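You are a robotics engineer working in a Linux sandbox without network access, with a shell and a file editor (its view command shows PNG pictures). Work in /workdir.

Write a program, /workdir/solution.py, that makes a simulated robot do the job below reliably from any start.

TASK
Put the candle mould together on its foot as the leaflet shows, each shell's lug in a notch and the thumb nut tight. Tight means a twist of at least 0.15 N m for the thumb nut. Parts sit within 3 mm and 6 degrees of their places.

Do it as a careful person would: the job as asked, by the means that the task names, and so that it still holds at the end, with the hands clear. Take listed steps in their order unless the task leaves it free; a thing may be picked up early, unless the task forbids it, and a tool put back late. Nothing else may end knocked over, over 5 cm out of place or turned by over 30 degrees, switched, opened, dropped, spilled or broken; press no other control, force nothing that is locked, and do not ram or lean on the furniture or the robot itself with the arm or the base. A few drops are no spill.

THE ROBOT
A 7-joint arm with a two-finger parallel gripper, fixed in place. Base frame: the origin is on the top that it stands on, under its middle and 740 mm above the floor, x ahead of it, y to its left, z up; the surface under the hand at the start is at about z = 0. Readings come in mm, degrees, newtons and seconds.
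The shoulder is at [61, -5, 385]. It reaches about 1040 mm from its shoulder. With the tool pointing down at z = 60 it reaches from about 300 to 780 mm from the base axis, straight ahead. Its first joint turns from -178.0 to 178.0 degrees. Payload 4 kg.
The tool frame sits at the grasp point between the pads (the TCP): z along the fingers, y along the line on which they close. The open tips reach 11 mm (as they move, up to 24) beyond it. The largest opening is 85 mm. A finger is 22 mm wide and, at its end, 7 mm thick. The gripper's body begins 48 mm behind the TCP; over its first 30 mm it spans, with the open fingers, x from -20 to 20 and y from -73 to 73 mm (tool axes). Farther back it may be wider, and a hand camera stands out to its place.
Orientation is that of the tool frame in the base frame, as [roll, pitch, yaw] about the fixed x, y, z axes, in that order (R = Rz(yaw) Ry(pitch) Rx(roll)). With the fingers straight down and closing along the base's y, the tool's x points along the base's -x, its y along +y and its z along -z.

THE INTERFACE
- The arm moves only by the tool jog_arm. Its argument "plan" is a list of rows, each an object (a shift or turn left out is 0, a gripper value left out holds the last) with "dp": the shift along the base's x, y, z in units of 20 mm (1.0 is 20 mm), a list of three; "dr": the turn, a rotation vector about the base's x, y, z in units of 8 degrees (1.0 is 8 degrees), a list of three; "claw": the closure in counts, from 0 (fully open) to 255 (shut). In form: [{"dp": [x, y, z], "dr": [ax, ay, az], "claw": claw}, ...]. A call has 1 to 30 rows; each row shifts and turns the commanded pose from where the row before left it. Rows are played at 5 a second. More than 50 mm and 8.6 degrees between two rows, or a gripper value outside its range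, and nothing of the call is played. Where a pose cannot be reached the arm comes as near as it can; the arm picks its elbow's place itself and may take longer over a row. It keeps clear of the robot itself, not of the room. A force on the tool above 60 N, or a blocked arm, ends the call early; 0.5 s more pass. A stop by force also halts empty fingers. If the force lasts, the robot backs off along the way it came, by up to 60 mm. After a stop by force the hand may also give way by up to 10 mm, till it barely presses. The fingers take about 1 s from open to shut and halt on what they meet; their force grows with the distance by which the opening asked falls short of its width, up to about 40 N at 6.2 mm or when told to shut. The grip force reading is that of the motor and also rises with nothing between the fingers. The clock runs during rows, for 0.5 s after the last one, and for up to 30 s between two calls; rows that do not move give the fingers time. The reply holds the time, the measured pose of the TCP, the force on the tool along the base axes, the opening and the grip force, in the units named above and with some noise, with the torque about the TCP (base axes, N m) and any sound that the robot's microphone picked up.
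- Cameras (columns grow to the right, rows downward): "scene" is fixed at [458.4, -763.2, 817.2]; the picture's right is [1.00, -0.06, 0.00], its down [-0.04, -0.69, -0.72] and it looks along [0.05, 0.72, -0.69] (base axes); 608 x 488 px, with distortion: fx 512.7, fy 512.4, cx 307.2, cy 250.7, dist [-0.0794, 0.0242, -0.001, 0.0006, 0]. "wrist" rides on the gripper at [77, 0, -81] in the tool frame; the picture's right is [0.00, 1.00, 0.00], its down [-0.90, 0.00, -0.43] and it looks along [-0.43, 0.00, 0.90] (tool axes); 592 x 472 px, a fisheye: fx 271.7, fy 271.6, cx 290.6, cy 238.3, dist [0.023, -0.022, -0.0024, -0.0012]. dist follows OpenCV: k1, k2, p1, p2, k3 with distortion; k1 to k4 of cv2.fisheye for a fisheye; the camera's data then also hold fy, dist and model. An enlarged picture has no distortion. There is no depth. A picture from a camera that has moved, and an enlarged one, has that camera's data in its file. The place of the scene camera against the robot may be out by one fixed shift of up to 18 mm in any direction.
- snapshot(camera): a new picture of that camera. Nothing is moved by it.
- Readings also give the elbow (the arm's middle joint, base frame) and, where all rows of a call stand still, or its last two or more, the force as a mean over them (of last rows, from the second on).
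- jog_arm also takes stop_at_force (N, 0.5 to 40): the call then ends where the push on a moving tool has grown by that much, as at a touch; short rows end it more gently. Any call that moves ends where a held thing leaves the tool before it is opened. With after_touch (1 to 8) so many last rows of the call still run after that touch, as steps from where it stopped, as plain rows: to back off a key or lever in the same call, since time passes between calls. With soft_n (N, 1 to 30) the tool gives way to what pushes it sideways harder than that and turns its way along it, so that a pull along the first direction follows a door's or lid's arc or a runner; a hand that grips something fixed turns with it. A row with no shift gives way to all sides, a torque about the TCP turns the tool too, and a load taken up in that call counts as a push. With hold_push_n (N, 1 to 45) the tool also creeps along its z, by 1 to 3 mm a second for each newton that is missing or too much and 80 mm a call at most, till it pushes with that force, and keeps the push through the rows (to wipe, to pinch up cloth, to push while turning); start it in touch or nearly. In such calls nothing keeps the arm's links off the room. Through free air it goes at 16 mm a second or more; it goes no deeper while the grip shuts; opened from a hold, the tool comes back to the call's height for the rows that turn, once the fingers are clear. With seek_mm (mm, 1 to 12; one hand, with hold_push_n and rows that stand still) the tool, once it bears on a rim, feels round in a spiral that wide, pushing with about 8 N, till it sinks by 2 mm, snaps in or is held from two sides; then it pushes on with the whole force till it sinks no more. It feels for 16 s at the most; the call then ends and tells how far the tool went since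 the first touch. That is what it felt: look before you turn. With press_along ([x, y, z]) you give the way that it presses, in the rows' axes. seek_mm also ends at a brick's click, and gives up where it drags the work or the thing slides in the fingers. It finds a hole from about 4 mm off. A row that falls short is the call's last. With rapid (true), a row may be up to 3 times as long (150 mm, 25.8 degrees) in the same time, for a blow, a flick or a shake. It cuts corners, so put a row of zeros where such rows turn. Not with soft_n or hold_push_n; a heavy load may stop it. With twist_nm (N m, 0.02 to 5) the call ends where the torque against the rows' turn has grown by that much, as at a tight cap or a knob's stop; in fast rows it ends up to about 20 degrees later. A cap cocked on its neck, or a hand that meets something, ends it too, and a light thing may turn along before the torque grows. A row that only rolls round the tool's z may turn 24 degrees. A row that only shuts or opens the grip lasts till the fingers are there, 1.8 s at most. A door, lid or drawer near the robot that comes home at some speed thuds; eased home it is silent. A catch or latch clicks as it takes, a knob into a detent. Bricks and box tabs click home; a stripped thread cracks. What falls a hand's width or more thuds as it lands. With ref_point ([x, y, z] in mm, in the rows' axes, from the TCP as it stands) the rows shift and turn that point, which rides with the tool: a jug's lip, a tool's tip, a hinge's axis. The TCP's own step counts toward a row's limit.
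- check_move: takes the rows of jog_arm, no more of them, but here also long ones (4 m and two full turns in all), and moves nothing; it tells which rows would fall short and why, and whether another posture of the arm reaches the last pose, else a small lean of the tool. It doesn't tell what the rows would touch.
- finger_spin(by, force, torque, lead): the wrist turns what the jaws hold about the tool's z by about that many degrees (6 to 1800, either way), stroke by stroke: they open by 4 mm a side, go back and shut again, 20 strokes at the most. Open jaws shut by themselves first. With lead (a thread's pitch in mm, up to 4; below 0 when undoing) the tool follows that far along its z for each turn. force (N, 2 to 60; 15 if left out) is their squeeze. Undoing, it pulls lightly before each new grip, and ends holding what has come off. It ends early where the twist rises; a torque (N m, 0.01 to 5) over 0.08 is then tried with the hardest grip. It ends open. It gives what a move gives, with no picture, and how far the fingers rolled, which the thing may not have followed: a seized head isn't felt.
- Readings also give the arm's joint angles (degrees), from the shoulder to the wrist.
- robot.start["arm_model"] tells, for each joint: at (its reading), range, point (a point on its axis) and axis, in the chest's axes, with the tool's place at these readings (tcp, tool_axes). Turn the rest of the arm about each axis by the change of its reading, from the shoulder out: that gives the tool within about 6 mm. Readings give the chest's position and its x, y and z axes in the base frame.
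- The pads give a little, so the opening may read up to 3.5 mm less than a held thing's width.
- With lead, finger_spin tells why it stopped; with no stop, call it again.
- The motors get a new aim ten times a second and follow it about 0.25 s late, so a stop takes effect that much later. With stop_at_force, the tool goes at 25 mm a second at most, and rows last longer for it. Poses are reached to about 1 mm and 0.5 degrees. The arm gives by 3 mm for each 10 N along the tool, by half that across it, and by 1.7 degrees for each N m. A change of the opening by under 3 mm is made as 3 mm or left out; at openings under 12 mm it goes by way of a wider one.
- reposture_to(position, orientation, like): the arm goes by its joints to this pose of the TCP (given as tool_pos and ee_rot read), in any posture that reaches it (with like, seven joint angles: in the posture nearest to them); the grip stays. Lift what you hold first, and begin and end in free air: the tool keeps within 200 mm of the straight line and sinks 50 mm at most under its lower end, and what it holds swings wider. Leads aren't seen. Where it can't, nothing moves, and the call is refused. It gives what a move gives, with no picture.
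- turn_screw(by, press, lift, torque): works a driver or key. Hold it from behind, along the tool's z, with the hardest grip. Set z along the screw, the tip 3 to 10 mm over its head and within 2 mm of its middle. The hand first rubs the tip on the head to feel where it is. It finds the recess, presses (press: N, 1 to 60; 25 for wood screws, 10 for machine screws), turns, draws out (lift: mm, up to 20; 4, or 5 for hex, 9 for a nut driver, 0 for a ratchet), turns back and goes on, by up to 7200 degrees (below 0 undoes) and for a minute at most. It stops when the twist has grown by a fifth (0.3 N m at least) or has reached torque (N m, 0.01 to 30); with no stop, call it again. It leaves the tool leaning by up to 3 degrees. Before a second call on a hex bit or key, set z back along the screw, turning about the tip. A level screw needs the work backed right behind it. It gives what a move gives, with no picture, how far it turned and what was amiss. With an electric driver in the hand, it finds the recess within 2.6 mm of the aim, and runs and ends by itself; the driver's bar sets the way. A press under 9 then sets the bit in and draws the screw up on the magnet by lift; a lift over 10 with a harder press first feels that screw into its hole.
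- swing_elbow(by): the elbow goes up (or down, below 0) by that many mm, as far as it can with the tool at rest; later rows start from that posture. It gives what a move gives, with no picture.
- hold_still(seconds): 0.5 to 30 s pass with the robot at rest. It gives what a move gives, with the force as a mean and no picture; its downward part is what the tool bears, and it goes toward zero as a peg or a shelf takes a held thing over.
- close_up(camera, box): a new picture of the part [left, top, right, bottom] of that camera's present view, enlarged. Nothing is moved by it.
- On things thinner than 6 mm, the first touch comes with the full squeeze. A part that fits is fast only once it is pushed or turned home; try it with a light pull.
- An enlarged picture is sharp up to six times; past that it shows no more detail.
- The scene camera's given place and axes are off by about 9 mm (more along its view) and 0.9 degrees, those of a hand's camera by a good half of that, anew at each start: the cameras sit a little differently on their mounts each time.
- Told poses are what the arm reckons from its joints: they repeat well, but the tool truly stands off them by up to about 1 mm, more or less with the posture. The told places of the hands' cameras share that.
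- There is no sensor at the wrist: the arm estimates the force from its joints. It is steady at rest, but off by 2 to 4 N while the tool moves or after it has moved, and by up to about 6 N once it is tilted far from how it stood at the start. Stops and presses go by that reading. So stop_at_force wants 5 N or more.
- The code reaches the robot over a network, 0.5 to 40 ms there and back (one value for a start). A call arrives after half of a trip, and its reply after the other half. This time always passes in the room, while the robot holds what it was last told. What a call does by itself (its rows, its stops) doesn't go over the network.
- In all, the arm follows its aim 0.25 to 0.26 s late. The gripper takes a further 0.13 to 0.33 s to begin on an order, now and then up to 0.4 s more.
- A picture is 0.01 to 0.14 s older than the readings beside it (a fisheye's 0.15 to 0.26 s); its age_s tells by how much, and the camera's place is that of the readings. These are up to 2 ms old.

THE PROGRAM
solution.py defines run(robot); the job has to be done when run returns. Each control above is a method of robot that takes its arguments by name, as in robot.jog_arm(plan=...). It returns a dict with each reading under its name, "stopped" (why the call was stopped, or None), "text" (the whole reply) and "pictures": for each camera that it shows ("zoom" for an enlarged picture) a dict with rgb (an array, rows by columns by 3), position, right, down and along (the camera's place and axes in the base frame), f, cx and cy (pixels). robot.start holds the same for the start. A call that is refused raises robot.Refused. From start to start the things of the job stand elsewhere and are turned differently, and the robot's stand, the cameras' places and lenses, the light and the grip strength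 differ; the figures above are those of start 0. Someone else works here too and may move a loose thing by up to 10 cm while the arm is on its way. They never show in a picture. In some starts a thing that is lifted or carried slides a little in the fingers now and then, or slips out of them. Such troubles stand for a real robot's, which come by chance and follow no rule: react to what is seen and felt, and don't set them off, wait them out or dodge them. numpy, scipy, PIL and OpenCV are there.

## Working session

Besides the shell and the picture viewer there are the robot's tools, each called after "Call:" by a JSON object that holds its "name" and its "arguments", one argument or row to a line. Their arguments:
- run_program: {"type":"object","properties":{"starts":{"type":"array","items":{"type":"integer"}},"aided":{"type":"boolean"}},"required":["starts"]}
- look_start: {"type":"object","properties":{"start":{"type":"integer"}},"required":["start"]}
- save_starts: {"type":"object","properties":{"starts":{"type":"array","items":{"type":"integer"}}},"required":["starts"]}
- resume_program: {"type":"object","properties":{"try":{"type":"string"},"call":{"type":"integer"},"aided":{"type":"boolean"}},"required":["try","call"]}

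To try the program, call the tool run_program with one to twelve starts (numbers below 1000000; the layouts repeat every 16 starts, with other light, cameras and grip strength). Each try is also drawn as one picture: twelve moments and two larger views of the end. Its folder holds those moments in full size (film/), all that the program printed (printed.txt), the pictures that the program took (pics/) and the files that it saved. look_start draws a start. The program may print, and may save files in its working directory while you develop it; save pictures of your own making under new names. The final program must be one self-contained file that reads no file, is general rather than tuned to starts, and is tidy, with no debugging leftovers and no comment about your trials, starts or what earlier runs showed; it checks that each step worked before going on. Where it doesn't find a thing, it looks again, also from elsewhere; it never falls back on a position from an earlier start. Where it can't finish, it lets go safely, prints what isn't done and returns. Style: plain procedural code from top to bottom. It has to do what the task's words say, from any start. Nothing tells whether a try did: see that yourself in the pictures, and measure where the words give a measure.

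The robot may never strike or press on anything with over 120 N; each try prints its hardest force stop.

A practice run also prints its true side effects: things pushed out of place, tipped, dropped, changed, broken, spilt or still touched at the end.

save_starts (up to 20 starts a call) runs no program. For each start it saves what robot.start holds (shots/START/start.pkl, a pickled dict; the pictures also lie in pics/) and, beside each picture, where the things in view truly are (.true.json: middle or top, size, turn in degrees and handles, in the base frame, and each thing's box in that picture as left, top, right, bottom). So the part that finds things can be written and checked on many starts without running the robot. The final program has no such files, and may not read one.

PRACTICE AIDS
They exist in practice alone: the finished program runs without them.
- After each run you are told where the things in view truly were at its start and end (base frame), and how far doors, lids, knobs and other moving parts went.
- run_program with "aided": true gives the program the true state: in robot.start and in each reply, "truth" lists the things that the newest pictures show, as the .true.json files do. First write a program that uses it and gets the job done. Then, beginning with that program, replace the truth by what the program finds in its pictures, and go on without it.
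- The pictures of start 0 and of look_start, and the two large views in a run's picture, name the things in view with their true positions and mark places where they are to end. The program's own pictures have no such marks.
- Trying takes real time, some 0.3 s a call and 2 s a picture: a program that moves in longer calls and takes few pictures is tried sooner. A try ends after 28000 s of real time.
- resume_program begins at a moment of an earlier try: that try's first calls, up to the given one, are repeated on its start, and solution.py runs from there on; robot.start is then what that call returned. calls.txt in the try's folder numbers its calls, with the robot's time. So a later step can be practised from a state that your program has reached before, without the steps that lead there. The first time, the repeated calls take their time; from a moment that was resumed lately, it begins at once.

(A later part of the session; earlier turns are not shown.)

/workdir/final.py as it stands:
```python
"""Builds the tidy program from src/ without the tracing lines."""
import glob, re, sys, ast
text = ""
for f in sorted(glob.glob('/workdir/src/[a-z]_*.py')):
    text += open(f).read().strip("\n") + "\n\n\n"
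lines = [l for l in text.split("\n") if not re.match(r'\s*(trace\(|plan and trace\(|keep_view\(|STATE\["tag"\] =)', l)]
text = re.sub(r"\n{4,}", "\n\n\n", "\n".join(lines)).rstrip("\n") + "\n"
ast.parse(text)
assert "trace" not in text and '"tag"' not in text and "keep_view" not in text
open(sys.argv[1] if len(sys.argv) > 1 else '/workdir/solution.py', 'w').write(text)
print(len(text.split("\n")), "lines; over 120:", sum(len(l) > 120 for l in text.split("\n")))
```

```bash
cd /workdir && python3 final.py && python3 dev/lint.py solution.py; sed -n 1,620p solution.py
```

```text
2354 lines; over 120: 0
unused globals []
"""Assembles the candle mould: plug, two shells, two bands, collar, wick bar, thumb nut.

All parts are found by matching their known shapes to the edges in the hand camera's
pictures. Lengths are in mm, angles in degrees, poses are 4 x 4 matrices in the base frame.
"""
from functools import partial
from itertools import islice, product

import cv2
import numpy as np
from numpy.linalg import inv as inverse
from scipy import ndimage
from scipy.optimize import least_squares
from scipy.spatial.transform import Rotation

STATE = {}
DICE = np.random.default_rng(0)


# ---------------------------------------------------------------- poses

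def shift(x=0.0, y=0.0, z=0.0):
    pose = np.eye(4)
    pose[:3, 3] = x, y, z
    return pose


def spin(vector):
    pose = np.eye(4)
    pose[:3, :3] = cv2.Rodrigues(np.radians(np.asarray(vector, float)))[0]
    return pose


def rot_x(angle):
    return spin([angle, 0, 0])


def rot_y(angle):
    return spin([0, angle, 0])


def rot_z(angle):
    return spin([0, 0, angle])


def carry(pose, points):
    return np.asarray(points, float) @ pose[:3, :3].T + pose[:3, 3]


def shifted(poses, offsets):
    poses = poses.copy()
    poses[..., :3, 3] += offsets
    return poses


def unit(vectors):
    vectors = np.asarray(vectors, float)
    return vectors / (np.linalg.norm(vectors, axis=-1, keepdims=True) + 1e-12)


def turn_between(start, end):
    """Rotation vector, in base axes, that takes the one pose's axes to the other's."""
    return Rotation.from_matrix(end[:3, :3] @ start[:3, :3].T).as_rotvec(degrees=True)


def nudged(pose, step, pivot):
    """The pose shifted by step[:3] and turned by step[3:] about a point."""
    return shift(*(pivot + step[:3])) @ spin(step[3:]) @ shift(*-pivot) @ pose


def heading(vector):
    return float(np.degrees(np.arctan2(vector[1], vector[0])))


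def roll_pitch_yaw(pose):
    yaw = heading(pose[:3, 0])
    left = rot_z(-yaw) @ pose
    return [heading([left[1, 1], -left[1, 2]]), heading([left[0, 0], -left[2, 0]]), yaw]


def lean(pose):
    return float(np.degrees(np.arccos(np.clip(pose[2, 2], -1, 1))))


def wrapped(angle, period=360.0):
    return (angle + period / 2) % period - period / 2


# ---------------------------------------------------------------- shapes

CELL = 0.1


def line_points(start, end, spacing):
    start, end = np.asarray(start, float), np.asarray(end, float)
    count = max(1, int(round(np.linalg.norm(end - start) / spacing)))
    return start + ((np.arange(count) + 0.5) / count)[:, None] * (end - start)


def make_shape(outline=(), half=False, boxes=(), slot=0.0, extra=(), mute=(), spacing=1.5):
    """A body turned from an outline of (radius, height) corners, counter-clockwise, plus boxes.

    half keeps the side x > 0; slot is the sine of the half angle of two notches on the x axis;
    mute lists corners that show no clean edge; extra lists further lines on the surface.
    """
    outline = np.array(outline, float).reshape(-1, 2)
    sides = np.roll(outline, -1, 0) - outline
    normals = unit(np.c_[sides[:, 1], -sides[:, 0]])
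    edges = []

    def add(points, tangents, outward):
        edges.append(np.c_[points, np.broadcast_to(unit(tangents), points.shape),
                           np.broadcast_to(unit(outward), points.shape)])

    for k, (radius, height) in enumerate(outline):
        if radius > 0 and k not in mute:
            span = np.pi if half else 2 * np.pi
            angle = line_points([-span / 2], [span / 2], min(spacing / radius, 0.35))[:, 0]
            radial = np.c_[np.cos(angle), np.sin(angle), 0 * angle]
            if slot and radius > 15:
                radial = radial[np.abs(radial[:, 1]) > slot + 0.01]
            out = normals[k] + normals[k - 1]
            add(radial * radius + [0, 0, height], np.cross([0, 0, 1], radial),
                radial * out[0] + [0, 0, out[1]])
        for side in (1, -1):
            pair = np.array([outline[k], outline[k] + sides[k]])
            if half:
                ends = np.c_[[0, 0], side * pair[:, 0], pair[:, 1]]
                add(line_points(*ends, spacing), ends[1] - ends[0], [-1, side * normals[k, 0], normals[k, 1]])
            if slot and pair[:, 0].min() > 15:
                for hand in (1, -1):
                    ends = np.c_[side * np.sqrt(1 - slot ** 2) * pair[:, 0], hand * slot * pair[:, 0], pair[:, 1]]
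                    add(line_points(*ends, spacing / 2), ends[1] - ends[0],
                        [side * normals[k, 0], -hand, normals[k, 1]])
    for low, high in boxes:
        for axis in range(3):
            for signs in ((-1, -1), (-1, 1), (1, -1), (1, 1)):
                out = np.insert(np.array(signs, float), axis, 0)
                along = np.eye(3)[axis]
                ends = [np.where(out + way * along > 0, high, low) for way in (-1, 1)]
                add(line_points(*ends, spacing), along, out)
    for points, tangents, outward in extra:
        add(points, tangents, outward)
    edges = np.vstack(edges)
    size = (outline.max(0) / CELL).astype(int) + 3 if len(outline) else (3, 3)
    section = np.zeros((size[1], size[0]), np.uint8)
    if len(outline):
        cv2.fillPoly(section, [np.round(outline / CELL).astype(np.int32)], 1)
    low, high = edges[:, :3].min(0), edges[:, :3].max(0)
    return {"outline": outline, "sides": sides, "normals": normals, "half": half, "boxes": boxes,
            "slot": slot, "edges": edges, "section": section > 0, "spacing": spacing,
            "low": low, "high": high, "middle": (low + high) / 2, "reach": np.linalg.norm(high - low) / 2}


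def inside(shape, points):
    x, y, z = points[..., 0], points[..., 1], points[..., 2]
    radius = np.hypot(x, y)
    rows, columns = shape["section"].shape
    hit = shape["section"][np.clip(z / CELL + 0.5, 0, rows - 1).astype(int),
                           np.clip(radius / CELL + 0.5, 0, columns - 1).astype(int)] & (z > 0)
    if shape["half"]:
        hit &= x > 0
    if shape["slot"]:
        hit &= (np.abs(y) > shape["slot"] * radius) | (radius < 15)
    for low, high in shape["boxes"]:
        hit |= ((x > low[0]) & (x < high[0]) & (y > low[1]) & (y < high[1]) & (z > low[2]) & (z < high[2]))
    return hit


def limbs(shape, eye):
    """Outlines of the shape's round faces as seen from a point given in the shape's frame."""
    found = []
    for corner, side, normal in zip(shape["outline"], shape["sides"], shape["normals"]):
        if normal[0] < 0.3:
            continue
        cosine = (corner[0] - normal[1] / normal[0] * (eye[2] - corner[1])) / (np.hypot(*eye[:2]) + 1e-6)
        for way in (1, -1) if abs(cosine) < 1 else ():
            angle = np.arctan2(eye[1], eye[0]) + way * np.arccos(cosine)
            plane = np.array([[np.cos(angle), np.sin(angle), 0], [0, 0, 1]])
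            if shape["half"] and plane[0, 0] < 0.03:
                continue
            if shape["slot"] and corner[0] > 15 and abs(plane[0, 1]) < shape["slot"]:
                continue
            points = line_points(corner, corner + side, shape["spacing"]) @ plane
            rest = np.r_[unit(side @ plane), normal @ plane]
            found.append(np.c_[points, np.tile(rest, (len(points), 1))])
    return found


def hidden(shape, points, eye, first=0.5):
    """Which points the shape hides from the eye; all given in the shape's frame."""
    way = unit(eye - points)
    with np.errstate(divide="ignore", invalid="ignore"):
        a, b = (shape["low"] - 1 - points) / way, (shape["high"] + 1 - points) / way
    enter = np.maximum(np.minimum(a, b).max(1), first)
    leave = np.minimum(np.maximum(a, b).min(1), np.linalg.norm(eye - points, axis=1))
    if "plain" in shape:
        return leave > enter
    near = np.flatnonzero(leave > enter)
    out = np.zeros(len(points), bool)
    steps = enter[near, None] + (leave - enter)[near, None] * np.linspace(0, 1, 48) ** 1.6
    out[near] = inside(shape, points[near, None] + way[near, None] * steps[..., None]).any(1)
    return out


def seen_edges(shape, pose, eye, blockers=(), every=1):
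    """Points and directions, in the base frame, of the shape's edges that the eye can see."""
    local = carry(inverse(pose), eye)
    edges = np.vstack([shape["edges"]] + limbs(shape, local))[::every]
    edges = edges[~hidden(shape, edges[:, :3] + 0.2 * edges[:, 6:9], local)]
    lifted = carry(pose, edges[:, :3] + 0.5 * edges[:, 6:9])
    free = np.ones(len(edges), bool)
    for other, place in blockers:
        back = inverse(place)
        free &= ~hidden(other, carry(back, lifted), carry(back, eye), first=1.0)
    return carry(pose, edges[free, :3]), edges[free, 3:6] @ pose[:3, :3].T


# ---------------------------------------------------------------- the mould's parts

def band_shape(bore, outer):
    return make_shape([(bore + 0.6, 0), (outer, 0), (outer, 14), (bore + 0.6, 14), (bore, 13.2), (bore, 0.8)],
                      mute=(4, 5))


def bar_shape():
    angle = np.arange(0, 2 * np.pi, 0.35)
    radial = np.c_[np.cos(angle), np.sin(angle), 0 * angle]
    hole = [(3.18 * radial + [0, 0, height], np.cross([0, 0, 1], radial), [0, 0, way])
            for height, way in ((9, 1), (0, -1))]
    return make_shape(boxes=[((-36, -9, 0), (36, 9, 9))], extra=hole)


ROD_TIP, SOCKET_TOP, NUT_TRAVEL, PITCH = 162.0, 30.6, 5.0, 0.8
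SHELL = make_shape([(19.95, 0), (22.95, 0), (22.95, 34.8), (29.45, 34.8), (29.45, 38.9), (25.9, 38.9), (25.9, 74.2),
                    (25.4, 74.9), (22.95, 74.9), (22.95, 108), (21.9, 109.8), (19.95, 109.8)],
                   half=True, boxes=[((21, -2.8, 0), (30, 2.8, 20))])
SHAPES = {
    "foot": make_shape([(0, 12.6), (31, 12.6), (31, 13.6), (31, SOCKET_TOP), (25, SOCKET_TOP), (23.5, 29.1),
                        (23.5, 13.6), (2.5, 13.6), (2.5, 141.5), (2.5, 160.5), (1.5, ROD_TIP), (0, ROD_TIP)],
                       slot=0.171, mute=(1,), boxes=[((-57, -57, 0), (57, 57, 12.2))]),
    "plug": make_shape([(2.9, 0), (23, 0), (23, 2.55), (19.4, 2.55), (19.4, 24.1), (17, 26.65), (2.9, 26.65)]),
    "first shell": SHELL,
    "second shell": SHELL,
    "blue band": band_shape(26.6, 30.2),
    "yellow band": band_shape(23.6, 28.0),
    "collar": make_shape([(23.5, 0), (27.85, 0), (29.5, 21.25), (25.95, 21.25), (19.9, 9.25), (19.9, 7.25),
                          (23.5, 7.25)]),
    "wick bar": bar_shape(),
    "thumb nut": make_shape([(2.5, 0), (7.1, 0), (7.1, 5), (13.37, 5), (13.37, 15), (3.17, 15), (2.5, 14)],
                            spacing=1.0),
}
TRAY_RIMS = [((-105, 96, 0), (105, 100, 9)), ((-105, -100, 0), (105, -96, 9)),
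             ((101, -100, 0), (105, 100, 9)), ((-105, -100, 0), (-101, 100, 9))]
TRAY = make_shape(boxes=TRAY_RIMS + [((-103, -98, 0), (103, 98, 5))], spacing=5.0)

# In the leaflet's order. seat is the height of the part's underside over the foot's where it ends, entry where it
# is lined up. The pads close on its width and stay above grip. rests lists the angles from upright at which it
# can lie on the table, and hull the (radius, bottom, top) of cylinders that hold it.
HALF_TUBE = {"seat": 16.2, "entry": 46.0, "width": 45.9, "grip": 88.0, "rests": (0, 95.4, -90),
             "hull": [(30, 0, 39), (26, 39, 75), (23, 75, 110)]}
PARTS = {
    "plug": {"seat": 13.6, "entry": 168.0, "width": 38.8, "grip": 11.0, "rests": (0, 99.5, 180),
             "hull": [(23, 0, 3), (19.5, 3, 27)]},
    "first shell": HALF_TUBE,
    "second shell": HALF_TUBE,
    "blue band": {"seat": 55.1, "entry": 134.0, "width": 60.4, "grip": 2.5, "rests": (0, 90), "hull": [(30.2, 0, 14)]},
    "yellow band": {"seat": 91.1, "entry": 134.0, "width": 56.0, "grip": 2.5, "rests": (0, 90), "hull": [(28, 0, 14)]},
    "collar": {"seat": 118.8, "entry": 134.0, "width": 59.0, "grip": 4.0, "rests": (0, 85.6, 180),
               "hull": [(29.5, 0, 21.3)]},
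    "wick bar": {"seat": 140.0, "entry": 168.0, "width": 18.0, "grip": 2.2, "rests": (0, 90), "hull": []},
    "thumb nut": {"seat": 149.0, "entry": 168.0, "width": 26.7, "grip": 4.5, "rests": (0, 90, 180),
                  "hull": [(13.4, 0, 15)]},
}


# ---------------------------------------------------------------- pictures and edge fitting

def to_pixels(view, points):
    """Pixel places of points given in the camera's frame."""
    x, y, z = points[..., 0], points[..., 1], points[..., 2]
    if view.get("model") == "fisheye":
        radius = np.hypot(x, y) + 1e-9
        angle = np.arctan2(radius, z)
        scale = angle * np.polyval(np.r_[view["dist"][::-1], 1], angle ** 2) / radius
    else:
        scale = 1 / np.maximum(z, 1.0)
    return np.stack([x * scale * view["f"] + view["cx"], y * scale * view.get("fy", view["f"]) + view["cy"]], -1)


def camera_of(view):
    return view["hand"] @ STATE["mount"]


def in_frame(view, pixels, margin=3):
    rows, columns = view["rgb"].shape[:2]
    u, v = pixels[..., 0], pixels[..., 1]
    good = (u > margin) & (v > margin) & (u < columns - 1 - margin) & (v < rows - 1 - margin)
    if view.get("model") == "fisheye":
        good &= np.hypot(u - view["cx"], v - view["cy"]) < 1.03 * view["f"]
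    return good


def slopes(view, blur):
    """Gradients of the picture's three channels, in units of a just clear edge."""
    blur = min((1.0, 1.6, 2.5, 4.0), key=lambda level: abs(level - blur))
    store = STATE["slopes"]
    found = [entry for entry in store if entry[0] is view and entry[1] == blur]
    if not found:
        smooth = cv2.GaussianBlur(np.log(view["rgb"].astype(np.float32) + 40), (0, 0), blur)
        across, down = (cv2.Sobel(smooth, cv2.CV_32F, *way, ksize=1) * (1.25 * blur) for way in ((1, 0), (0, 1)))
        grain = np.median(np.sqrt((across ** 2 + down ** 2).sum(2))[::3, ::3])
        level = np.float32(0.035 + 1.5 * min(grain, 0.05))
        found = [(view, blur, (across / level, down / level))]
        store[:] = store[-7:] + found
    return found[0][2]


def edge_matches(view, points, tangents, reach, pivot):
    """For each model point the picture's edges across it, and how poses move it across.

    Gives the edges' offsets in mm, their strengths from 0 to 1, and the offset's
    derivatives by the thing's pose and by the camera's mount.
    """
    camera = camera_of(view)
    local = carry(inverse(camera), points)
    pixels = to_pixels(view, local)
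    bend = np.stack([(to_pixels(view, local + 0.1 * axis) - pixels) / 0.1 for axis in np.eye(3)], -1)
    along = np.einsum("nij,nj->ni", bend, tangents @ camera[:3, :3])
    normal = unit(np.c_[-along[:, 1], along[:, 0]])
    pull = np.einsum("ni,nij->nj", normal, bend)
    density = np.linalg.norm(pull, axis=1)
    keep = in_frame(view, pixels) & (local[:, 2] > 20) & (np.linalg.norm(along, axis=1) > 0.2 * density)
    if keep.sum() < 3:
        return None
    points, local, pixels, normal, density = (a[keep] for a in (points, local, pixels, normal, density))
    pull = pull[keep] / density[:, None]
    span = max(reach * np.median(density), 3.0)
    stride = max(span / 24, 0.7)
    steps = np.arange(-np.ceil(span / stride) - 1, np.ceil(span / stride) + 2) * stride
    spots = (pixels[:, None] + normal[:, None] * steps[None, :, None]).astype(np.float32)
    across, down = (cv2.remap(image, spots[..., 0], spots[..., 1], cv2.INTER_LINEAR)
                    for image in slopes(view, max(1.1 * stride, 0.14 * np.median(density))))
    nx, ny = normal[:, 0, None, None], normal[:, 1, None, None]
    steep = np.sqrt(((across * nx + down * ny) ** 2).sum(2))
    power = np.maximum(steep ** 2 - 5 * ((across * ny - down * nx) ** 2).sum(2), 0)[:, 1:-1]
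    before, here, after = steep[:, :-2], steep[:, 1:-1], steep[:, 2:]
    strength = np.where((here > before) & (here >= after), power / (power + 1), 0)
    offset = steps[1:-1] + stride * 0.5 * (before - after) / np.minimum(before - 2 * here + after, -1e-6)
    best = np.argsort(-strength, 1)[:, :6]
    strength = np.take_along_axis(strength, best, 1)
    offset = np.where(strength > 0, np.take_along_axis(offset, best, 1), 0) / density[:, None]
    world = pull @ camera[:3, :3].T
    degree = np.pi / 180
    return {"offset": offset, "strength": strength, "pixel": 1 / density, "keep": keep,
            "by_pose": np.c_[world, np.cross(points - pivot, world) * degree],
            "by_mount": -np.c_[pull, np.cross(local, pull) * degree]}


def agreement(match, moved, width):
    """How well each point meets an edge after moving by that much, and where that edge is."""
    width = np.maximum(width, 0.7 * match["pixel"])[:, None]
    vote = match["strength"] * np.exp(-0.5 * ((match["offset"] - moved[..., None]) / width) ** 2)
    best = vote.argmax(-1)
    return vote.max(-1), match["offset"][np.arange(len(width)), best]


def gather(shape, pose, views, reach, blockers, every=1):
    pivot = carry(pose, shape["middle"])
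    found = []
    for view in views:
        edges = seen_edges(shape, pose, camera_of(view)[:3, 3], list(blockers) + view.get("blockers", []), every)
        match = edge_matches(view, *edges, reach, pivot)
        if match:
            match.pop("keep")
            found.append(match)
    return {key: np.concatenate([match[key] for match in found]) for key in found[0]} if found else None


def solve_step(match, jacobian, slack, widths, start=None, anchor=0.0):
    """Least-squares step that lays the points on edges; slack is the spread allowed to each unknown."""
    step = np.zeros(jacobian.shape[1]) if start is None else start
    stiff = 1 / np.asarray(slack, float) ** 2
    for width in widths:
        weight, offset = agreement(match, jacobian @ step, width)
        weight = weight / (np.maximum(width, match["pixel"]) * 2) ** 2
        step = np.linalg.solve(jacobian.T * weight @ jacobian + np.diag(stiff),
                               jacobian.T @ (weight * offset) - stiff * anchor)
    return step


def refine(shape, pose, views, slack, reach, blockers=(), axes=np.eye(3), finest=0.25):
    """The pose that lays the shape on the views' edges, and the share of its edges that are met.

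    slack is the spread allowed to shifts along and turns about the axes; reach is how far off it may start.
    """
    basis, total = np.kron(np.eye(2), axes), np.zeros(6)
    widths = np.geomspace(max(reach, 0.5), finest, 3 + int(np.log2(max(reach, 0.5) / finest)))
    for width in widths:
        match = gather(shape, pose, views, 2.5 * width, blockers, 2 if width > 1 else 1)
        if match is None or len(match["pixel"]) < 15:
            return pose, 0.0
        jacobian = match["by_pose"] @ basis
        step = solve_step(match, jacobian, slack, [width] * 5, anchor=total)
        pose, total = nudged(pose, basis @ step, carry(pose, shape["middle"])), total + step
    return pose, float(agreement(match, jacobian @ step, finest)[0].mean())


def best_shifts(shape, pose, views, reach, blockers=(), axes=np.eye(3)[:, :2], count=1):
    """The poses, shifted along two axes by up to reach, at which the most edges are met, with their shares."""
    match = gather(shape, pose, views, 1.3 * reach, blockers, 3)
    if match is None:
        return [(pose, 0.0)]
    grid = np.stack(np.meshgrid(*[np.linspace(-reach, reach, 25)] * 2), -1) @ axes.T
    score = agreement(match, grid @ match["by_pose"][:, :3].T, reach / 14)[0].mean(-1)
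    peaks = np.flatnonzero(score == ndimage.maximum_filter(score, 3))
    peaks = peaks[np.argsort(-score.ravel()[peaks])[:count]]
    return [(shift(*grid.reshape(-1, 3)[k]) @ pose, score.flat[k]) for k in peaks]


def best_of(fits):
    return max(fits, key=lambda fit: fit[1])


def best_fit(shape, starts, views, slack, reach, blockers=(), finest=0.3):
    """The best fit that can be had from these poses, which may be off along the table by up to reach."""
    rough = [fit for start in starts for fit in best_shifts(shape, start, views, reach, blockers, count=2)]
    rough.sort(key=lambda fit: -fit[1])
    count = min(2 + len(starts) // 5, 8)
    return best_of(refine(shape, pose, views, slack, 2.0, blockers, finest=finest) for pose, _ in rough[:count])


# ---------------------------------------------------------------- the arm's kinematics

UPPER_ARM, FOREARM, WRIST_TO_TCP = 420.8, 314.4, 309.4
DOWN = np.diag([-1.0, 1.0, -1.0, 1.0])


def batch_spin(axis, angles):
    cross = np.cross(np.eye(3), axis)
    angles = np.radians(angles)[:, None, None]
    return np.eye(3) + np.sin(angles) * cross + (1 - np.cos(angles)) * (cross @ cross)


def forward(joints):
    """Tool poses, joint places and joint axes for rows of joint angles."""
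    arm = STATE["arm"]
    joints = np.atleast_2d(joints)
    turn, origin = np.eye(3)[None], arm["chest"][None]
    places, axes = [], []
    for k in range(7):
        place = origin + turn @ arm["point"][k]
        places.append(np.broadcast_to(place, (len(joints), 3)))
        turn = turn @ batch_spin(arm["axis"][k], joints[:, k] - arm["at"][k])
        axes.append(turn @ arm["axis"][k])
        origin = place - turn @ arm["point"][k]
    poses = np.tile(np.eye(4), (len(joints), 1, 1))
    poses[:, :3, :3] = turn @ arm["tool_axes"].T
    poses[:, :3, 3] = origin + turn @ arm["tcp"]
    return poses, np.stack(places, 1), np.stack(axes, 1)


def read_arm(start):
    arm = {key: np.array(value, float) for key, value in start["arm_model"].items()}
    arm["axis"] = unit(arm["axis"])
    arm["tool_axes"] = Rotation.from_matrix(arm["tool_axes"]).as_matrix()
    arm["chest"] = np.array(start["chest position"], float)
    STATE["arm"] = arm
    poses, places, _ = forward(np.zeros(7))
    arm["shoulder"] = np.r_[places[0, 0, :2], places[0, 1, 2]]
    arm["rest"] = poses[0, :3, :3]


def follow(joints, targets, rounds=3):
    """Joint angles near the given ones that reach the targets with joint 3 kept; NaN where none do."""
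    joints = np.array(joints, float)
    moving = [0, 1, 3, 4, 5, 6]
    for step in range(rounds + 1):
        poses, places, axes = forward(joints)
        twist = np.cross(poses[:, :3, :3], targets[:, :3, :3], axis=1).sum(2) / 2
        miss = np.c_[targets[:, :3, 3] - poses[:, :3, 3], 300 * twist]
        if step < rounds:
            rates = np.concatenate([np.cross(axes, poses[:, None, :3, 3] - places), 300 * axes], 2)[:, moving]
            change = np.linalg.solve(rates @ rates.transpose(0, 2, 1) + 25 * np.eye(6), rates @ miss[..., None])
            joints[:, moving] += np.clip(np.degrees(change[..., 0]), -25, 25)
    joints[np.linalg.norm(miss, axis=1) > 1.0] = np.nan
    return joints


def joint_room(joints):
    """Degrees left to the nearest end of a joint's range, or to the mast; negative where out of reach."""
    limits = STATE["arm"]["range"] + np.array([[0, -62], [0, 0], [0, 0], [8, -1]] + [[0, 0]] * 3)
    return np.nan_to_num(np.minimum(joints - limits[:, 0], limits[:, 1] - joints).min(-1), nan=-99.0)


def postures(targets, swings=(0, -35, 35, -70, 70)):
    """All elbow-up postures for each target: the target's index and the joint angles."""
    arm = STATE["arm"]
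    index, swing, flip = (a.ravel() for a in np.meshgrid(np.arange(len(targets)), swings, (1, -1), indexing="ij"))
    goal = targets[index]
    wrist = goal[:, :3, 3] - WRIST_TO_TCP * goal[:, :3, 2] - arm["shoulder"]
    cosine = ((wrist ** 2).sum(1) - UPPER_ARM ** 2 - FOREARM ** 2) / (2 * UPPER_ARM * FOREARM)
    elbow = np.arccos(np.clip(cosine, -0.9, 0.995))
    out, up = FOREARM * np.sin(elbow), UPPER_ARM + FOREARM * np.cos(elbow)
    ahead, aside = out * np.cos(np.radians(swing)), -out * np.sin(np.radians(swing))
    lift = np.arccos(np.clip(wrist[:, 2] / np.hypot(ahead, up), -1, 1)) - np.arctan2(ahead, up)
    base = np.arctan2(wrist[:, 1], wrist[:, 0]) - np.arctan2(aside, ahead * np.cos(lift) + up * np.sin(lift))
    joints = np.c_[np.degrees(base), np.degrees(lift), swing, np.degrees(elbow), np.zeros((len(index), 3))]
    left = arm["rest"] @ forward(joints)[0][:, :3, :3].transpose(0, 2, 1) @ goal[:, :3, :3] @ arm["rest"].T
    joints[:, 4] = -np.degrees(np.arctan2(flip * left[:, 1, 2], flip * left[:, 0, 2]))
    joints[:, 5] = flip * np.degrees(np.arccos(np.clip(left[:, 2, 2], -1, 1)))
    joints[:, 6] = -np.degrees(np.arctan2(flip * left[:, 2, 1], -flip * left[:, 2, 0]))
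    joints = wrapped(joints)
    near = joint_room(joints) > -6
    joints = follow(joints[near], goal[near])
    good = joint_room(joints) > 0
    return index[near][good], joints[good]


# ---------------------------------------------------------------- keeping clear

def tip_reach(width):
    """How far the finger tips reach beyond the TCP at this opening."""
    return np.sqrt(57.15 ** 2 - (width / 2 - 5.2) ** 2) - 32.5


def hand_boxes(width):
    """The hand as boxes (place in the tool frame, half sizes), the fingers first."""
    def between(low, high):
        return shift(*np.add(low, high) / 2), np.abs(np.subtract(high, low)) / 2

    def link(start, end, half_x, half_y):
        way = np.subtract(end, start)
        place = shift(0, *np.add(start, end) / 2) @ rot_x(-np.degrees(np.arctan2(*way)))
        return place, np.array([half_x, half_y, np.linalg.norm(way) / 2 + 5])

    tip, gap = tip_reach(width), width / 2
    crank = np.radians(48 * (1 - width / 85))
    boxes = []
    for side in (1, -1):
        knuckle = (side * (gap + 8), tip - 48.5)
        heel = (side * (gap + 26), tip - 53.5)
        boxes += [between((-11, side * gap, tip - 37.5), (11, side * (gap + 7), tip)),
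                  between((-7.5, side * (gap + 7), tip - 44), (7.5, side * (gap + 13.5), tip - 6.5)),
                  link(knuckle, heel, 14, 6.5), link((side * 13.2, -81), knuckle, 18, 6),
                  link((side * (30.6 + 32 * np.cos(crank - 0.1)), -87.5 + 32 * np.sin(crank - 0.1)), heel, 13.5, 7)]
    return boxes + [between((-19, -24, -66), (19, 24, -48)), between((-22, -43, -104), (22, 43, -66)),
                    between((-55, -18, -126), (-30, 18, -83)), between((38, -8, -131), (75, 8, -104)),
                    between((66, -16, -121), (103, 16, -82)), between((38, -47, -177), (85, 47, -135))]


def box_points(half, spacing):
    grid = np.stack(np.meshgrid(*(np.linspace(-h, h, int(np.ceil(2 * h / spacing)) + 1) for h in half)), -1)
    grid = grid.reshape(-1, 3)
    return grid[(np.abs(grid) > half - 1e-6).any(1)]


def hand_points(width):
    """Groups of points on the hand, each with the radius that they stand for."""
    store = STATE.setdefault("hand points", {})
    width = round(min(width, 85))
    if width not in store:
        radii = [0.0, 0.6, 0.6, 0.6, 0.6] * 2 + [1.5] * 2 + [7.0] * 4
        store[width] = [(carry(place, box_points(half, 7.5 if k < 11 else 10)), radii[k])
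                        for k, (place, half) in enumerate(hand_boxes(width))]
        store[width].append((np.c_[np.zeros((9, 2)), np.linspace(-122, -310, 9)], 44.0))
    return store[width]


def block(place, low, high, margin, name=""):
    return {"name": name, "back": inverse(place), "middle": np.add(low, high) / 2,
            "half": np.subtract(high, low) / 2, "margin": margin}


def post(place, radius, low, high, margin, name="", half=False):
    return {"name": name, "back": inverse(place), "radius": radius, "span": (low, high),
            "cut": half, "margin": margin}


def gap_to(obstacle, points):
    """Distance from points to an obstacle, less the margin that is to be kept from it."""
    local = carry(obstacle["back"], points)
    if "field" in obstacle:
        cells = np.clip(local / obstacle["cell"], 0, np.array(obstacle["field"].shape) - 1)
        beyond = np.linalg.norm(local - cells * obstacle["cell"], axis=-1)
        within = ndimage.map_coordinates(obstacle["field"], np.moveaxis(cells, -1, 0), order=1)
        return np.hypot(within, beyond) - obstacle["margin"]
    if "radius" in obstacle:
        x, y, z = local[..., 0], local[..., 1], local[..., 2]
        aside = np.hypot(x, y) - obstacle["radius"]
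        if obstacle["cut"]:
            aside = np.maximum(aside, -x)
        apart = [aside, np.maximum(obstacle["span"][0] - z, z - obstacle["span"][1])]
    else:
        apart = [np.abs(local[..., k] - obstacle["middle"][k]) - obstacle["half"][k] for k in range(3)]
    outside = np.sqrt(sum(np.maximum(a, 0) ** 2 for a in apart))
    return outside + np.minimum(np.maximum.reduce(apart), 0) - obstacle["margin"]


def clearance(poses, groups, around, enough=15.0):
    """Least gap, up to enough, between the obstacles and the groups of points at each pose."""
    least = np.full(len(poses), enough)
    middles = np.array([(points.min(0) + points.max(0)) / 2 for points, _ in groups])
    sizes = np.array([np.linalg.norm(points - middle, axis=1).max() + radius
                      for (points, radius), middle in zip(groups, middles)])
    turns = poses[:, :3, :3].transpose(0, 2, 1)
    middles = middles @ turns + poses[:, None, :3, 3]
    for obstacle in around:
        rough = gap_to(obstacle, middles) - sizes
        for k in np.flatnonzero(rough.min(0, initial=enough) < enough):
            near = np.flatnonzero((rough[:, k] < least) & (least >= 0))
            if len(near):
                points, radius = groups[k]
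                gaps = gap_to(obstacle, points @ turns[near] + poses[near, None, :3, 3]).min(1) - radius
                least[near] = np.minimum(least[near], gaps)
    return least


def own_stand():
    """The robot's pedestal, its mast with the wider part on top, and its first link."""
```

```bash
cd /workdir && cp solution.py bak/final_312025.py && sed -n 620,1130p solution.py
```

```text
    """The robot's pedestal, its mast with the wider part on top, and its first link."""
    return [block(np.eye(4), (-88, -132, 56), (122, 214, 101), 8, "stand"),
            post(np.eye(4), 116, 0, 60, 5, "stand"), post(shift(-50, 165), 46, 100, 812, 15, "stand"),
            post(shift(-50, 165), 85, 812, 1500, 18, "stand"),
            post(shift(*STATE["arm"]["shoulder"][:2]), 56, 100, 440, 15, "stand")]


def table_top(margin):
    return block(np.eye(4), (-3000, -3000, -200), (3000, 3000, 0), margin, "table")


def arm_clearance(joints, around):
    """Least gap between the arm's links and the obstacles, and between the hand and the upper arm."""
    poses, places, _ = forward(joints)
    shoulder, elbow, wrist = places[:, 1], places[:, 3], places[:, 5]
    links = np.stack([shoulder + share * (elbow - shoulder) for share in (0.5, 0.75, 1.0)]
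                     + [elbow + share * (wrist - elbow) for share in (0.2, 0.4, 0.6, 0.8, 1.0)], 1)
    least = np.min([gap_to(obstacle, links).min(1) for obstacle in around], 0) - 62
    upper = np.stack([shoulder + share * (elbow - shoulder) for share in np.linspace(0, 0.7, 7)], 1)
    hand = np.array([[0, 0, 0], [0, 0, -70], [65, 0, -100], [50, 0, -155], [0, 0, -150], [0, 0, -230]])
    hand = hand @ poses[:, :3, :3].transpose(0, 2, 1) + poses[:, None, :3, 3]
    return np.minimum(least, np.linalg.norm(hand[:, :, None] - upper[:, None], axis=3).min((1, 2)) - 120)


# ---------------------------------------------------------------- moving

def call(name, **arguments):
    """Runs a control of the robot and keeps its readings; a refused call counts as stopped."""
    try:
        reply = getattr(STATE["robot"], name)(**arguments)
    except STATE["robot"].Refused:
        return {"stopped": "refused", "pictures": {}}
    if "tool_pos" in reply:
        STATE["reading"] = reply
    return reply


def told_pose():
    pose = shift(*STATE["reading"]["tool_pos"])
    pose[:3, :3] = Rotation.from_euler("xyz", STATE["reading"]["ee_rot"], degrees=True).as_matrix()
    return pose


def hand_pose():
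    """The tool's pose, brought into line with the pose that the last picture was given."""
    told = told_pose()
    return nudged(told, STATE["bias"], told[:3, 3])


def joints_now():
    return np.array(STATE["reading"]["joint angles"], float)


def opening():
    return float(STATE["reading"]["gripper_width"])


def rows_to(target, speed):
    here = hand_pose()
    way, turn = target[:3, 3] - here[:3, 3], turn_between(here, target)
    count = int(max(1, np.ceil(np.linalg.norm(way) * 5 / speed), np.ceil(np.linalg.norm(turn) / 5)))
    count = min(count, 27)
    return [{"dp": (way / count / 20).tolist(), "dr": (turn / count / 8).tolist()}] * count


def move_to(target, speed=100.0, **guards):
    """A straight move; tells whether it ran to its end."""
    return not call("jog_arm", plan=rows_to(target, speed) + [{"dp": [0, 0, 0]}] * 2, **guards)["stopped"]


def settle_at(target, speed=60.0, within=0.15, **guards):
    """A straight move, repeated until the hand stands exactly at the target."""
    for _ in range(4):
        if not move_to(target, speed, **guards):
            return False
        here = hand_pose()
        if np.linalg.norm(here[:3, 3] - target[:3, 3]) < within and np.linalg.norm(turn_between(here, target)) < within:
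            break
    return True


def set_opening(width):
    counts = np.interp(width, [0, 11.2, 25.3, 45.1, 65.1, 85], [255, 220, 180, 120, 60, 0])
    call("jog_arm", plan=[{"claw": int(round(counts))}, {"dp": [0, 0, 0]}])


def moving_points():
    """Points of the hand and of what it holds."""
    groups = list(hand_points(opening()))
    if STATE["held"]:
        name, place = STATE["held"]
        groups.append((carry(place, SHAPES[name]["edges"][::6, :3]), 0.0))
    return groups


def way_is_clear(stops, around, margin):
    """Whether the arm may go by its joints from stop to stop; the margin fades towards both ends."""
    path = np.vstack([np.linspace(a, b, 2 + int(np.abs(b - a).max() / 1.5)) for a, b in zip(stops, stops[1:])])
    poses = forward(path)[0]
    gaps = clearance(poses, moving_points(), around, margin)
    from_ends = [np.linalg.norm(poses[:, :3, 3] - poses[k, :3, 3], axis=1) / 4 + min(gaps[k], 3) - 1 for k in (0, -1)]
    return ((gaps >= np.minimum(margin, np.minimum(*from_ends))).all()
            and arm_clearance(path, around).min() > min(0, arm_clearance(path[:1], around)[0]) - 5)


def raised(joints, height):
    """The posture with the tool's TCP brought up to at least that height, or as near as may be."""
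    pose = forward(joints)[0]
    rise = max(height - pose[0, 2, 3], 0)
    out = joints[None]
    for _ in range(int(rise / 40) + 1):
        pose[0, 2, 3] += rise / (int(rise / 40) + 1)
        higher = follow(out, pose)
        out = higher if joint_room(higher)[0] > 0 else out - [0, 3, 0, 0, 0, 0, 0]
    return out[0]


def ways_out(end, around):
    """A few clear ways from a posture to others, picked at random, that are high over the table."""
    found, plain = [], np.r_[end[0], 20, 0, 95, end[4:]]
    for first, middle in product((end, raised(end, 230)), (raised(end, 330), plain)):
        stops = middle + DICE.normal(0, 25, (400, 7))
        poses = forward(stops)[0]
        stops = stops[(joint_room(stops) > 5) & (poses[:, 2, 3] > 320) & (arm_clearance(stops, around) > 20)
                      & (clearance(poses, moving_points(), around, 30.0) >= 30)]
        ways = ([end, first, stop] for stop in stops[np.argsort(distance(stops, middle))[:30]])
        found += islice((way for way in ways if way_is_clear(way, around, 25.0)), 3)
    return found


def routes_between(start, goal, around, plain):
    """Ways in joint space that are worth a check: the plain ones if they are wanted, then roundabout ones."""
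    if plain:
        yield [start, goal]
        for height in (200, 260, 330, 420):
            out, back = raised(start, height), raised(goal, height)
            yield from ([start, out, goal], [start, back, goal], [start, out, back, goal])
    routes = [out + back[::-1] for out, back in product(ways_out(start, around), ways_out(goal, around))]
    yield from sorted(routes, key=lambda route: distance(route[2], route[3]))


def route_to(goal, around, plain):
    """Stops of a clear way in joint space from here to the goal posture, or None."""
    routes = routes_between(joints_now(), goal, around, plain)
    return next((route for route in routes if way_is_clear(route, around, 25.0)), None)


def run_leg(start, end):
    """One leg by the joints, in pieces short enough to stay near a straight line; gives why it stopped, or None."""
    poses = forward(np.linspace(start, end, 15))[0]
    places = poses[:, :3, 3]
    bulge = np.linalg.norm(places - np.linspace(places[0], places[-1], 15), axis=1).max()
    sag = min(places[0, 2], places[-1, 2]) - places[:, 2].min()
    span = np.abs(end - start).max()
    if span < 0.5:
        return None
    if bulge < 110 and sag < 30:
        angles = roll_pitch_yaw(poses[-1])
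        stopped = call("reposture_to", position=places[-1].tolist(), orientation=angles, like=end.tolist())["stopped"]
        if stopped != "refused" or span < 25:
            return stopped
    return run_leg(start, (start + end) / 2) or run_leg((start + end) / 2, end)


def get_clear():
    """Takes the hand up over all the parts, backing out first where something is above it."""
    here = hand_pose()
    rise, back = ROD_TIP + 45 - here[2, 3], -here[:3, 2] * [1, 1, 0]
    if rise > 0:
        around = [body for body in obstacles() if body["name"] not in ("table", "unknown")]
        ways = [np.array([[0, 0, 0], out * back + [0, 0, min(rise, 20)], out * back + [0, 0, rise]])
                for out in (0, 60, 120)]
        paths = [np.vstack([np.linspace(*way[:2], 8), np.linspace(*way[1:], 16)]) for way in ways]
        touches = [(clearance(shifted(np.tile(here, (24, 1, 1)), path), hand_points(opening()), around) < -1).sum()
                   for path in paths]
        for stop in ways[np.argmin(touches)][1:]:
            move_to(shift(*stop) @ here, 70)


def travel(goal, around):
    """Takes the arm through free air to a posture; tells whether it got there, and notes if there is no way."""
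    stopped = "refused"
    for attempt in range(3):
        route = route_to(goal, around, attempt == 0)
        if route is None:
            break
        stopped = next(filter(None, map(run_leg, route, route[1:])), None)
        if stopped != "refused":
            break
    if not stopped:
        call("hold_still", seconds=0.5)
        return True
    if stopped == "refused":
        STATE["barred"].append(goal)
    get_clear()
    return False


def strain(joints):
    """Low for plain postures far from the joints' ends and from a straight wrist."""
    return (np.abs(joints[..., 2]) / 30 + np.maximum(18 - joint_room(joints), 0) / 3
            + np.maximum(22 - np.abs(joints[..., 5]), 0) / 3)


def distance(joints, others):
    """What it costs to go from one posture to another."""
    return np.abs(joints - others).max(-1) / 90 + np.abs(joints - others).sum(-1) / 400


# ---------------------------------------------------------------- looking

MOUNT = np.array([[0, -0.9026, -0.4305, 77], [1, 0, 0, 0], [0, -0.4305, 0.9026, -82], [0, 0, 0, 1]])
MOUNT[:3, :3] = Rotation.from_matrix(MOUNT[:3, :3]).as_matrix()


def as_view(picture):
    """A picture of the hand camera with the hand's pose and the fingers that stand in the way."""
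    camera = shift(*picture["position"])
    axes = np.array([picture["right"], picture["down"], picture["along"]], float).T
    camera[:3, :3] = Rotation.from_matrix(axes).as_matrix()
    hand, told = camera @ inverse(MOUNT), told_pose()
    STATE["bias"] = np.r_[hand[:3, 3] - told[:3, 3], turn_between(told, hand)]
    view = dict(picture, hand=hand, width=opening())
    view["blockers"] = finger_blockers(hand, opening())
    if STATE["held"]:
        view["blockers"].append((SHAPES[STATE["held"][0]], hand @ STATE["held"][1]))
    return view


def finger_blockers(hand, width):
    return [({"low": -half, "high": half, "plain": True}, hand @ place) for place, half in hand_boxes(width)[:12]]


def snapshot():
    return as_view(call("snapshot", camera="wrist")["pictures"]["wrist"])


def zoom_on(points, margin=0.0):
    """A list of one enlarged picture that takes in these points with a margin in mm; empty if they are out of view."""
    lens = STATE["lens"]
    local = carry(inverse(hand_pose() @ STATE["mount"]), np.atleast_2d(points))
    pixels = to_pixels(lens, local)
    middle = (pixels.min(0) + pixels.max(0)) / 2
    if not in_frame(lens, middle, 25):
        return []
    half = max(np.ptp(pixels, axis=0).max() / 2 + margin * lens["f"] / np.linalg.norm(local, axis=1).min(), 20)
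    rows, columns = lens["rgb"].shape[:2]
    box = np.clip(np.r_[middle - half, middle + half], 0, [columns, rows] * 2)
    reply = call("close_up", camera="wrist", box=[int(edge) for edge in box])
    return [as_view(picture) for picture in reply["pictures"].values()]


def eye_poses(point, ranges, slants, azimuths, aims=(0,)):
    """Hand poses whose camera looks at the point from those sides; aim turns the view off the point."""
    poses = [shift(*point) @ rot_z(azimuth) @ rot_y(slant) @ shift(z=span) @ rot_z(90) @ rot_x(180 + aim)
             @ rot_z(180) @ inverse(STATE["mount"])
             for span in ranges for slant in slants for azimuth in azimuths for aim in aims]
    return np.array(poses)


def hindrance(point, eyes, earlier):
    """For each eye, what speaks against it: known things in the way, or the side of an earlier view."""
    marks = point + np.array([[0, 0, 0], [20, 0, 0], [-20, 0, 0], [0, 20, 0], [0, -20, 0]])
    rays = marks + (eyes[:, None] - marks) * np.linspace(0.1, 0.8, 12)[:, None, None, None]
    known = [body for body in obstacles() if body["name"] != "unknown"]
    blocked = np.any([gap_to(body, rays) < -body["margin"] / 3 for body in known], (0, 1))
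    same = [unit(eyes - point) @ unit(camera_of(view)[:3, 3] - point) > 0.85 for view in earlier]
    return 12 * blocked.mean(1) + 8 * np.sum(same, 0)


def go_to_look(point, ranges, slants, azimuths, gap, earlier=None, wide=False):
    """Takes the camera to the handiest of these places that is free; tells whether there was one.

    For a wide look, or past a held part, the point is kept high in the picture, away from the fingers.
    """
    around = obstacles()
    hands = eye_poses(point, ranges, slants, azimuths, (20, 28) if wide or STATE["held"] else (0, 10, 20, -10, -20))
    hands = hands[clearance(hands, moving_points(), around, gap) >= gap]
    index, joints = postures(hands) if len(hands) else ([], [])
    if not len(index):
        return False
    cost = strain(joints) + distance(joints, joints_now()) + 99 * (arm_clearance(joints, around) < 0)
    if earlier is not None:
        eyes = (hands @ STATE["mount"])[:, :3, 3]
        cost += (hindrance(point, eyes, earlier) - 4 * unit(eyes - point)[:, 2])[index]
    return any(travel(joints[k], around) for k in np.argsort(cost)[:5] if cost[k] < 90)


def closer_view(point, size, earlier=()):
    """An enlarged picture of all within that size of a point, from another side than the earlier views."""
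    camera = hand_pose() @ STATE["mount"]
    way, local = camera[:3, 3] - point, carry(inverse(camera), point)
    handy = (200 < np.linalg.norm(way) < 380 and unit(way)[2] > 0.75 and local[2] > 0
             and (np.abs(local[:2] / local[2] - [0, -0.15]) < [0.65, 0.55] - size / local[2]).all()
             and hindrance(point, camera[None, :3, 3], earlier)[0] == 0)
    if (handy and not STATE["held"]
            or go_to_look(point, (270, 330), (15, 28, 42), np.arange(0, 360, 30), 12.0, earlier)):
        return zoom_on(point, size)
    return []


# ---------------------------------------------------------------- planning grasps

def bodies(name, pose):
    """A thing as simple obstacles."""
    margin = 0.3 if name in STATE["fitted"] else 3.0
    if name == "foot":
        return [block(pose, (-58, -58, 0), (58, 58, 13.6), 2, name), post(pose, 31, 0, SOCKET_TOP, 0.5, name),
                post(pose, 2.5, 0, ROD_TIP, 3, name)]
    if name == "wick bar":
        return [block(pose, (-36, -9, 0), (36, 9, 9), margin, name)]
    if name in PARTS:
        return [post(pose, *step, margin, name, SHAPES[name]["half"]) for step in PARTS[name]["hull"]]
    if name == "leaflet":
        return [block(pose @ shift(y=-96) @ rot_x(-28), (-210, -2, 0), (210, 4, 302), 12, name),
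                block(pose, (-210, -96, 0), (210, 96, 4), 4, name)]
    if "peg" in name:
        return [post(pose, 19, 0, 8, 1.5, name)]
    rims = [block(pose, *rim, 1, name) for rim in TRAY_RIMS]
    return [block(pose, (-105, -100, 0), (105, 100, 5), -0.5, "table")] + rims


def obstacles(*left_out):
    """All that is in the way; while a part or the foot is missing, that is all the room just over the table."""
    left_out += STATE["held"][:1] if STATE["held"] else ()
    found = STATE["clutter"] + [body for name, pose in STATE["places"].items() if name not in left_out
                                for body in bodies(name, pose)]
    if STATE["cramped"]:
        found = [dict(body, margin=-12 if body["name"] == "cloth" else min(body["margin"], 0.3 * body["margin"]))
                 for body in found]
    found += own_stand() + [table_top(STATE["level"] - 0.5)]
    if set(SHAPES) - set(STATE["places"]) - STATE["absent"]:
        found.append(dict(table_top(118 if "foot" in STATE["places"] else ROD_TIP + 5), name="unknown"))
    return found


def floor_at(spot):
    """Height of the table, the tray or the foot's plate under a spot."""
    top = 0.0
    for name, pose in STATE["places"].items():
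        aside = np.abs(carry(inverse(pose), spot)[:2])
        if name == "foot" and (aside < 57).all():
            top = 13.6
        elif name.startswith("tray") and (aside < (103, 98)).all():
            top = max(top, 5.0)
    return STATE["level"] + top


def rest_poses(name, spot, rest, step=15, roll=0):
    """The poses, all round, in which a part lies at that angle, so far rolled, with its middle over a spot."""
    shape = SHAPES[name]
    pose = rot_x(rest) if name == "wick bar" else rot_y(rest) @ rot_z(roll)
    middle = carry(pose, shape["middle"])
    pose = shift(-middle[0], -middle[1], -carry(pose, shape["edges"][:, :3])[:, 2].min()) @ pose
    span = 180 if name == "wick bar" else 360 if "shell" in name or rest % 180 else 1
    return [shift(spot[0], spot[1], floor_at(spot)) @ rot_z(turn) @ pose for turn in range(0, span, step)]


def twins(name, pose):
    """The poses in which the part looks the same as in this one, as far as they matter for a grasp."""
    step = 360 if "shell" in name else 180 if name == "wick bar" else 15
    if name == "wick bar" and abs(pose[2, 2]) < 0.5:
        flips = np.eye(4), shift(z=9) @ rot_x(180)
        return np.array([pose @ flip @ rot_z(angle) for flip in flips for angle in (0, 180)])
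    if step == 15 and abs(pose[2, 2]) < 0.5:
        pose, step = pose @ rot_z(heading(pose[2])), 180
    return np.array([pose @ rot_z(angle) for angle in range(0, 360, step)])


def pad_drop(tilt):
    """How far a pad's lowest corner lies under the point at which it grips."""
    return 11 * abs(np.sin(np.radians(tilt))) + 9 * abs(np.cos(np.radians(tilt)))


def grasp_pose(height, tilt, width, turn=0.0, aside=(0, 0)):
    """Tool pose in a part's frame that grips at that height and that far beside its axis, 9 mm from the pads' tips."""
    return shift(*aside, height) @ rot_z(turn) @ rot_y(tilt) @ DOWN @ shift(z=9 - tip_reach(width - 2))


def make_grasp(name, height, tilt, width=None, turn=0.0, aside=(0, 0), cost=0.0, final=False, frame=np.eye(4)):
    """A way to hold a part; final marks one with which it may be fitted."""
    width = width or PARTS[name]["width"]
    slant = wrapped(tilt, 180) if abs(tilt) > 90 else tilt
    return {"tool": frame @ grasp_pose(height, tilt, width, turn, aside), "tilt": tilt, "width": width,
            "open": min(width + (10 if STATE["cramped"] else 16), 85),
            "shut": max(width - (16 if name == "plug" else 10), 0),
            "final": final, "slack": 0.0, "cost": cost + abs(slant) / 30 + 1.5 * (slant < 0)}


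def spare_grasps(name):
    """Further ways to hold a part, good only for taking it out of a cramped place."""
    radius, _, top = SHAPES[name]["high"]
    make, found = partial(make_grasp, name, cost=3), []
    for tilt in (0, 15, 30, 45, -15, -30):
        drop = pad_drop(tilt)
        if "shell" in name:
            for (height, width), (turn, way) in product(((18, 45.9), (57, 51.8), (90, 45.9)), ((0, 1), (180, -1))):
                found += [make(height, way * (90 + tilt), width, turn, (2.5 + drop, 0)),
                          make(height, -way * (90 + tilt), width, turn, (-2, 0))]
        elif name == "wick bar":
            found += [make(2.2 + drop, tilt, aside=(along, 0)) for along in (-22, 22)]
            found.append(make(drop - 3, tilt, top, frame=shift(z=top / 2) @ rot_x(90)))
        else:
            found += [make(min(top - 7.5, 16) + drop, tilt), make(0.6 * top, 90 + tilt, aside=(3, 0))]
        if "band" in name and abs(tilt) <= 15:
            found += [make(5 + drop, tilt, 6.5, aside=(0, side * (radius - 3.3))) for side in (1, -1)]
        if 180 in PARTS[name]["rests"]:
            depth, width = (7, 57) if name == "collar" else (11, 2 * radius)
            found.append(make(depth - drop, 180 + tilt, width))
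        if name == "thumb nut":
            found.append(make(drop - 9, tilt, top, turn=90, frame=shift(z=top / 2) @ rot_y(90)))
    return found


def grasps(name):
    """Ways to hold a part, the plainest first."""
    radius, _, top = SHAPES[name]["high"]
    make, found = partial(make_grasp, name), spare_grasps(name) if STATE["cramped"] else []
    for tilt in (0, 15, 30, 45, 58, 64, 70, -15, -25, -35):
        height = PARTS[name]["grip"] + pad_drop(tilt)
        found.append(make(height, tilt, final=name != "thumb nut" or tilt == 0))
        if "shell" in name:
            found.append(make(height, tilt, turn=180, final=True))
        if name == "wick bar":
            found.append(make(height, tilt, 72, 90, cost=2, final=True))
        if name == "wick bar" and tilt >= 45:
            found.append(make(height, tilt, 72, 90, (0, pad_drop(tilt - 90) - 6.8), cost=3))
        if 180 in PARTS[name]["rests"]:
            found.append(make(top - 2.5 - pad_drop(tilt), 180 + tilt, 2 * radius))
    if "shell" in name:
        found.append(make(99, 90, turn=180, final=name == "first shell"))
        for turn, way in ((0, 1), (180, -1)):
            found.append(make(PARTS[name]["grip"] + 9, 0, turn=turn, aside=(7, 0), cost=0.3, final=True))
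            for tilt in (70, 90, 110, 125):
                found += [make(97, way * tilt, turn=turn, aside=(2.5 + pad_drop(tilt - 90), 0)),
                          make(97, -way * tilt, turn=turn, aside=(2, 0))]
            for tilt, side in product((25, 45, 60, -25), (1, -1)):
                found.append(make(100, tilt, 44.7, turn + 18 * side, (3.5, 0.6 * side), cost=3))
    return sorted(found, key=lambda grasp: grasp["cost"])


def seat_poses(name):
    """The poses in which a part may end."""
    seat = STATE["places"]["foot"] @ shift(z=PARTS[name]["seat"])
    if name == "first shell":
        return np.array([seat, seat @ rot_z(180)])
    if name == "second shell":
        taken = STATE["places"]["first shell"][:3, 0] @ seat[:3, 0] > 0
        return np.array([seat @ rot_z(180 if taken else 0)])
    return twins(name, seat)


def from_rod(pose):
    """How far a pose lies beside the foot's rod."""
    return float(np.linalg.norm(pose[:2, 3] - STATE["places"]["foot"][:2, 3]))


def lifting_stops(hand, sideways=False, part=None):
    """Shifts that lead from a grasp out into free air: upwards, first sideways, or to take a part off the rod."""
    back = -hand[:3, 2] * [1, 1, 0]
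    rise = max(135 - hand[2, 3], 55)
    if part is not None and from_rod(part) < 20:
        return np.array([[0, 0, 0], [0, 0, 10], [0, 0, 28], [0, 0, max(ROD_TIP + 20 - part[2, 3], 55)]])
    if sideways:
        return np.array([[0, 0, 0], [0, 0, 10], 90 * unit(back) + [0, 0, 22], 110 * unit(back) + [0, 0, rise]])
    return np.array([[0, 0, 0], [0, 0, 10], [0, 0, 28], 60 * back + [0, 0, rise]])


def fitting_stops(name, seat, hand):
    """Shifts from a part's seat: where it is let go, lined up, over the rod, and two from which to look."""
    part = PARTS[name]
    out = 4 * seat[:3, 0] if "shell" in name else np.zeros(3)
    above = ROD_TIP + 8 - part["seat"]
    stops = [[0, 0, 7.5 if name == "plug" else 0], out + [0, 0, part["entry"] - part["seat"]], out + [0, 0, above]]
    tip = carry(STATE["places"]["foot"], [0, 0, ROD_TIP])
    for side in (45, -45):
        look = tip - carry(hand, [35, side, 120])
        stops.append([look[0], look[1], max(look[2], above + 4)])
    return np.array(stops, float)


def open_ways(hands, parts, stops, hand_groups, part_groups, around):
    """Postures in which the hand and the part can run through the stops.

    Gives for each the index of its pose, its joints at the last stop and its cost.
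    """
    ground = [body for body in around if body["name"] == "table"]
    rest = [body for body in around if body["name"] != "table"]
    index = np.flatnonzero(clearance(shifted(hands, stops[:, 0]), hand_groups, ground, 1.0) >= 0)
    gaps = np.full(len(hands), 10.0)
    for leg in range(stops.shape[1] - 1):
        way = stops[:, leg + 1] - stops[:, leg]
        for share in np.linspace(0, 1, 2 + int(np.linalg.norm(way, axis=1).max() / 12))[min(leg, 1):]:
            offsets = (stops[:, leg] + share * way)[index]
            gaps[index] = np.minimum(gaps[index], clearance(shifted(hands[index], offsets), hand_groups, rest, 10.0))
            if part_groups and leg > 1:
                gaps[index] = np.minimum(gaps[index], 2 + clearance(shifted(parts[index], offsets), part_groups, rest))
            index = index[gaps[index] >= 0]
    if not len(index):
        return index, np.zeros((0, 7)), np.zeros(0)
    which, joints = postures(shifted(hands[index], stops[index, 0]))
    index, cost = index[which], np.zeros(len(which))
    for leg in range(stops.shape[1]):
        if len(index):
            joints = follow(joints, shifted(hands[index], stops[index, leg]), 5)
            good = joint_room(joints) > 2
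            good[good] = arm_clearance(joints[good], around) > 0
            index, joints, cost = index[good], joints[good], np.maximum(cost[good], strain(joints[good]))
    for barred in STATE["barred"]:
        good = np.abs(joints - barred).max(1) > 15
        index, joints, cost = index[good], joints[good], cost[good]
```

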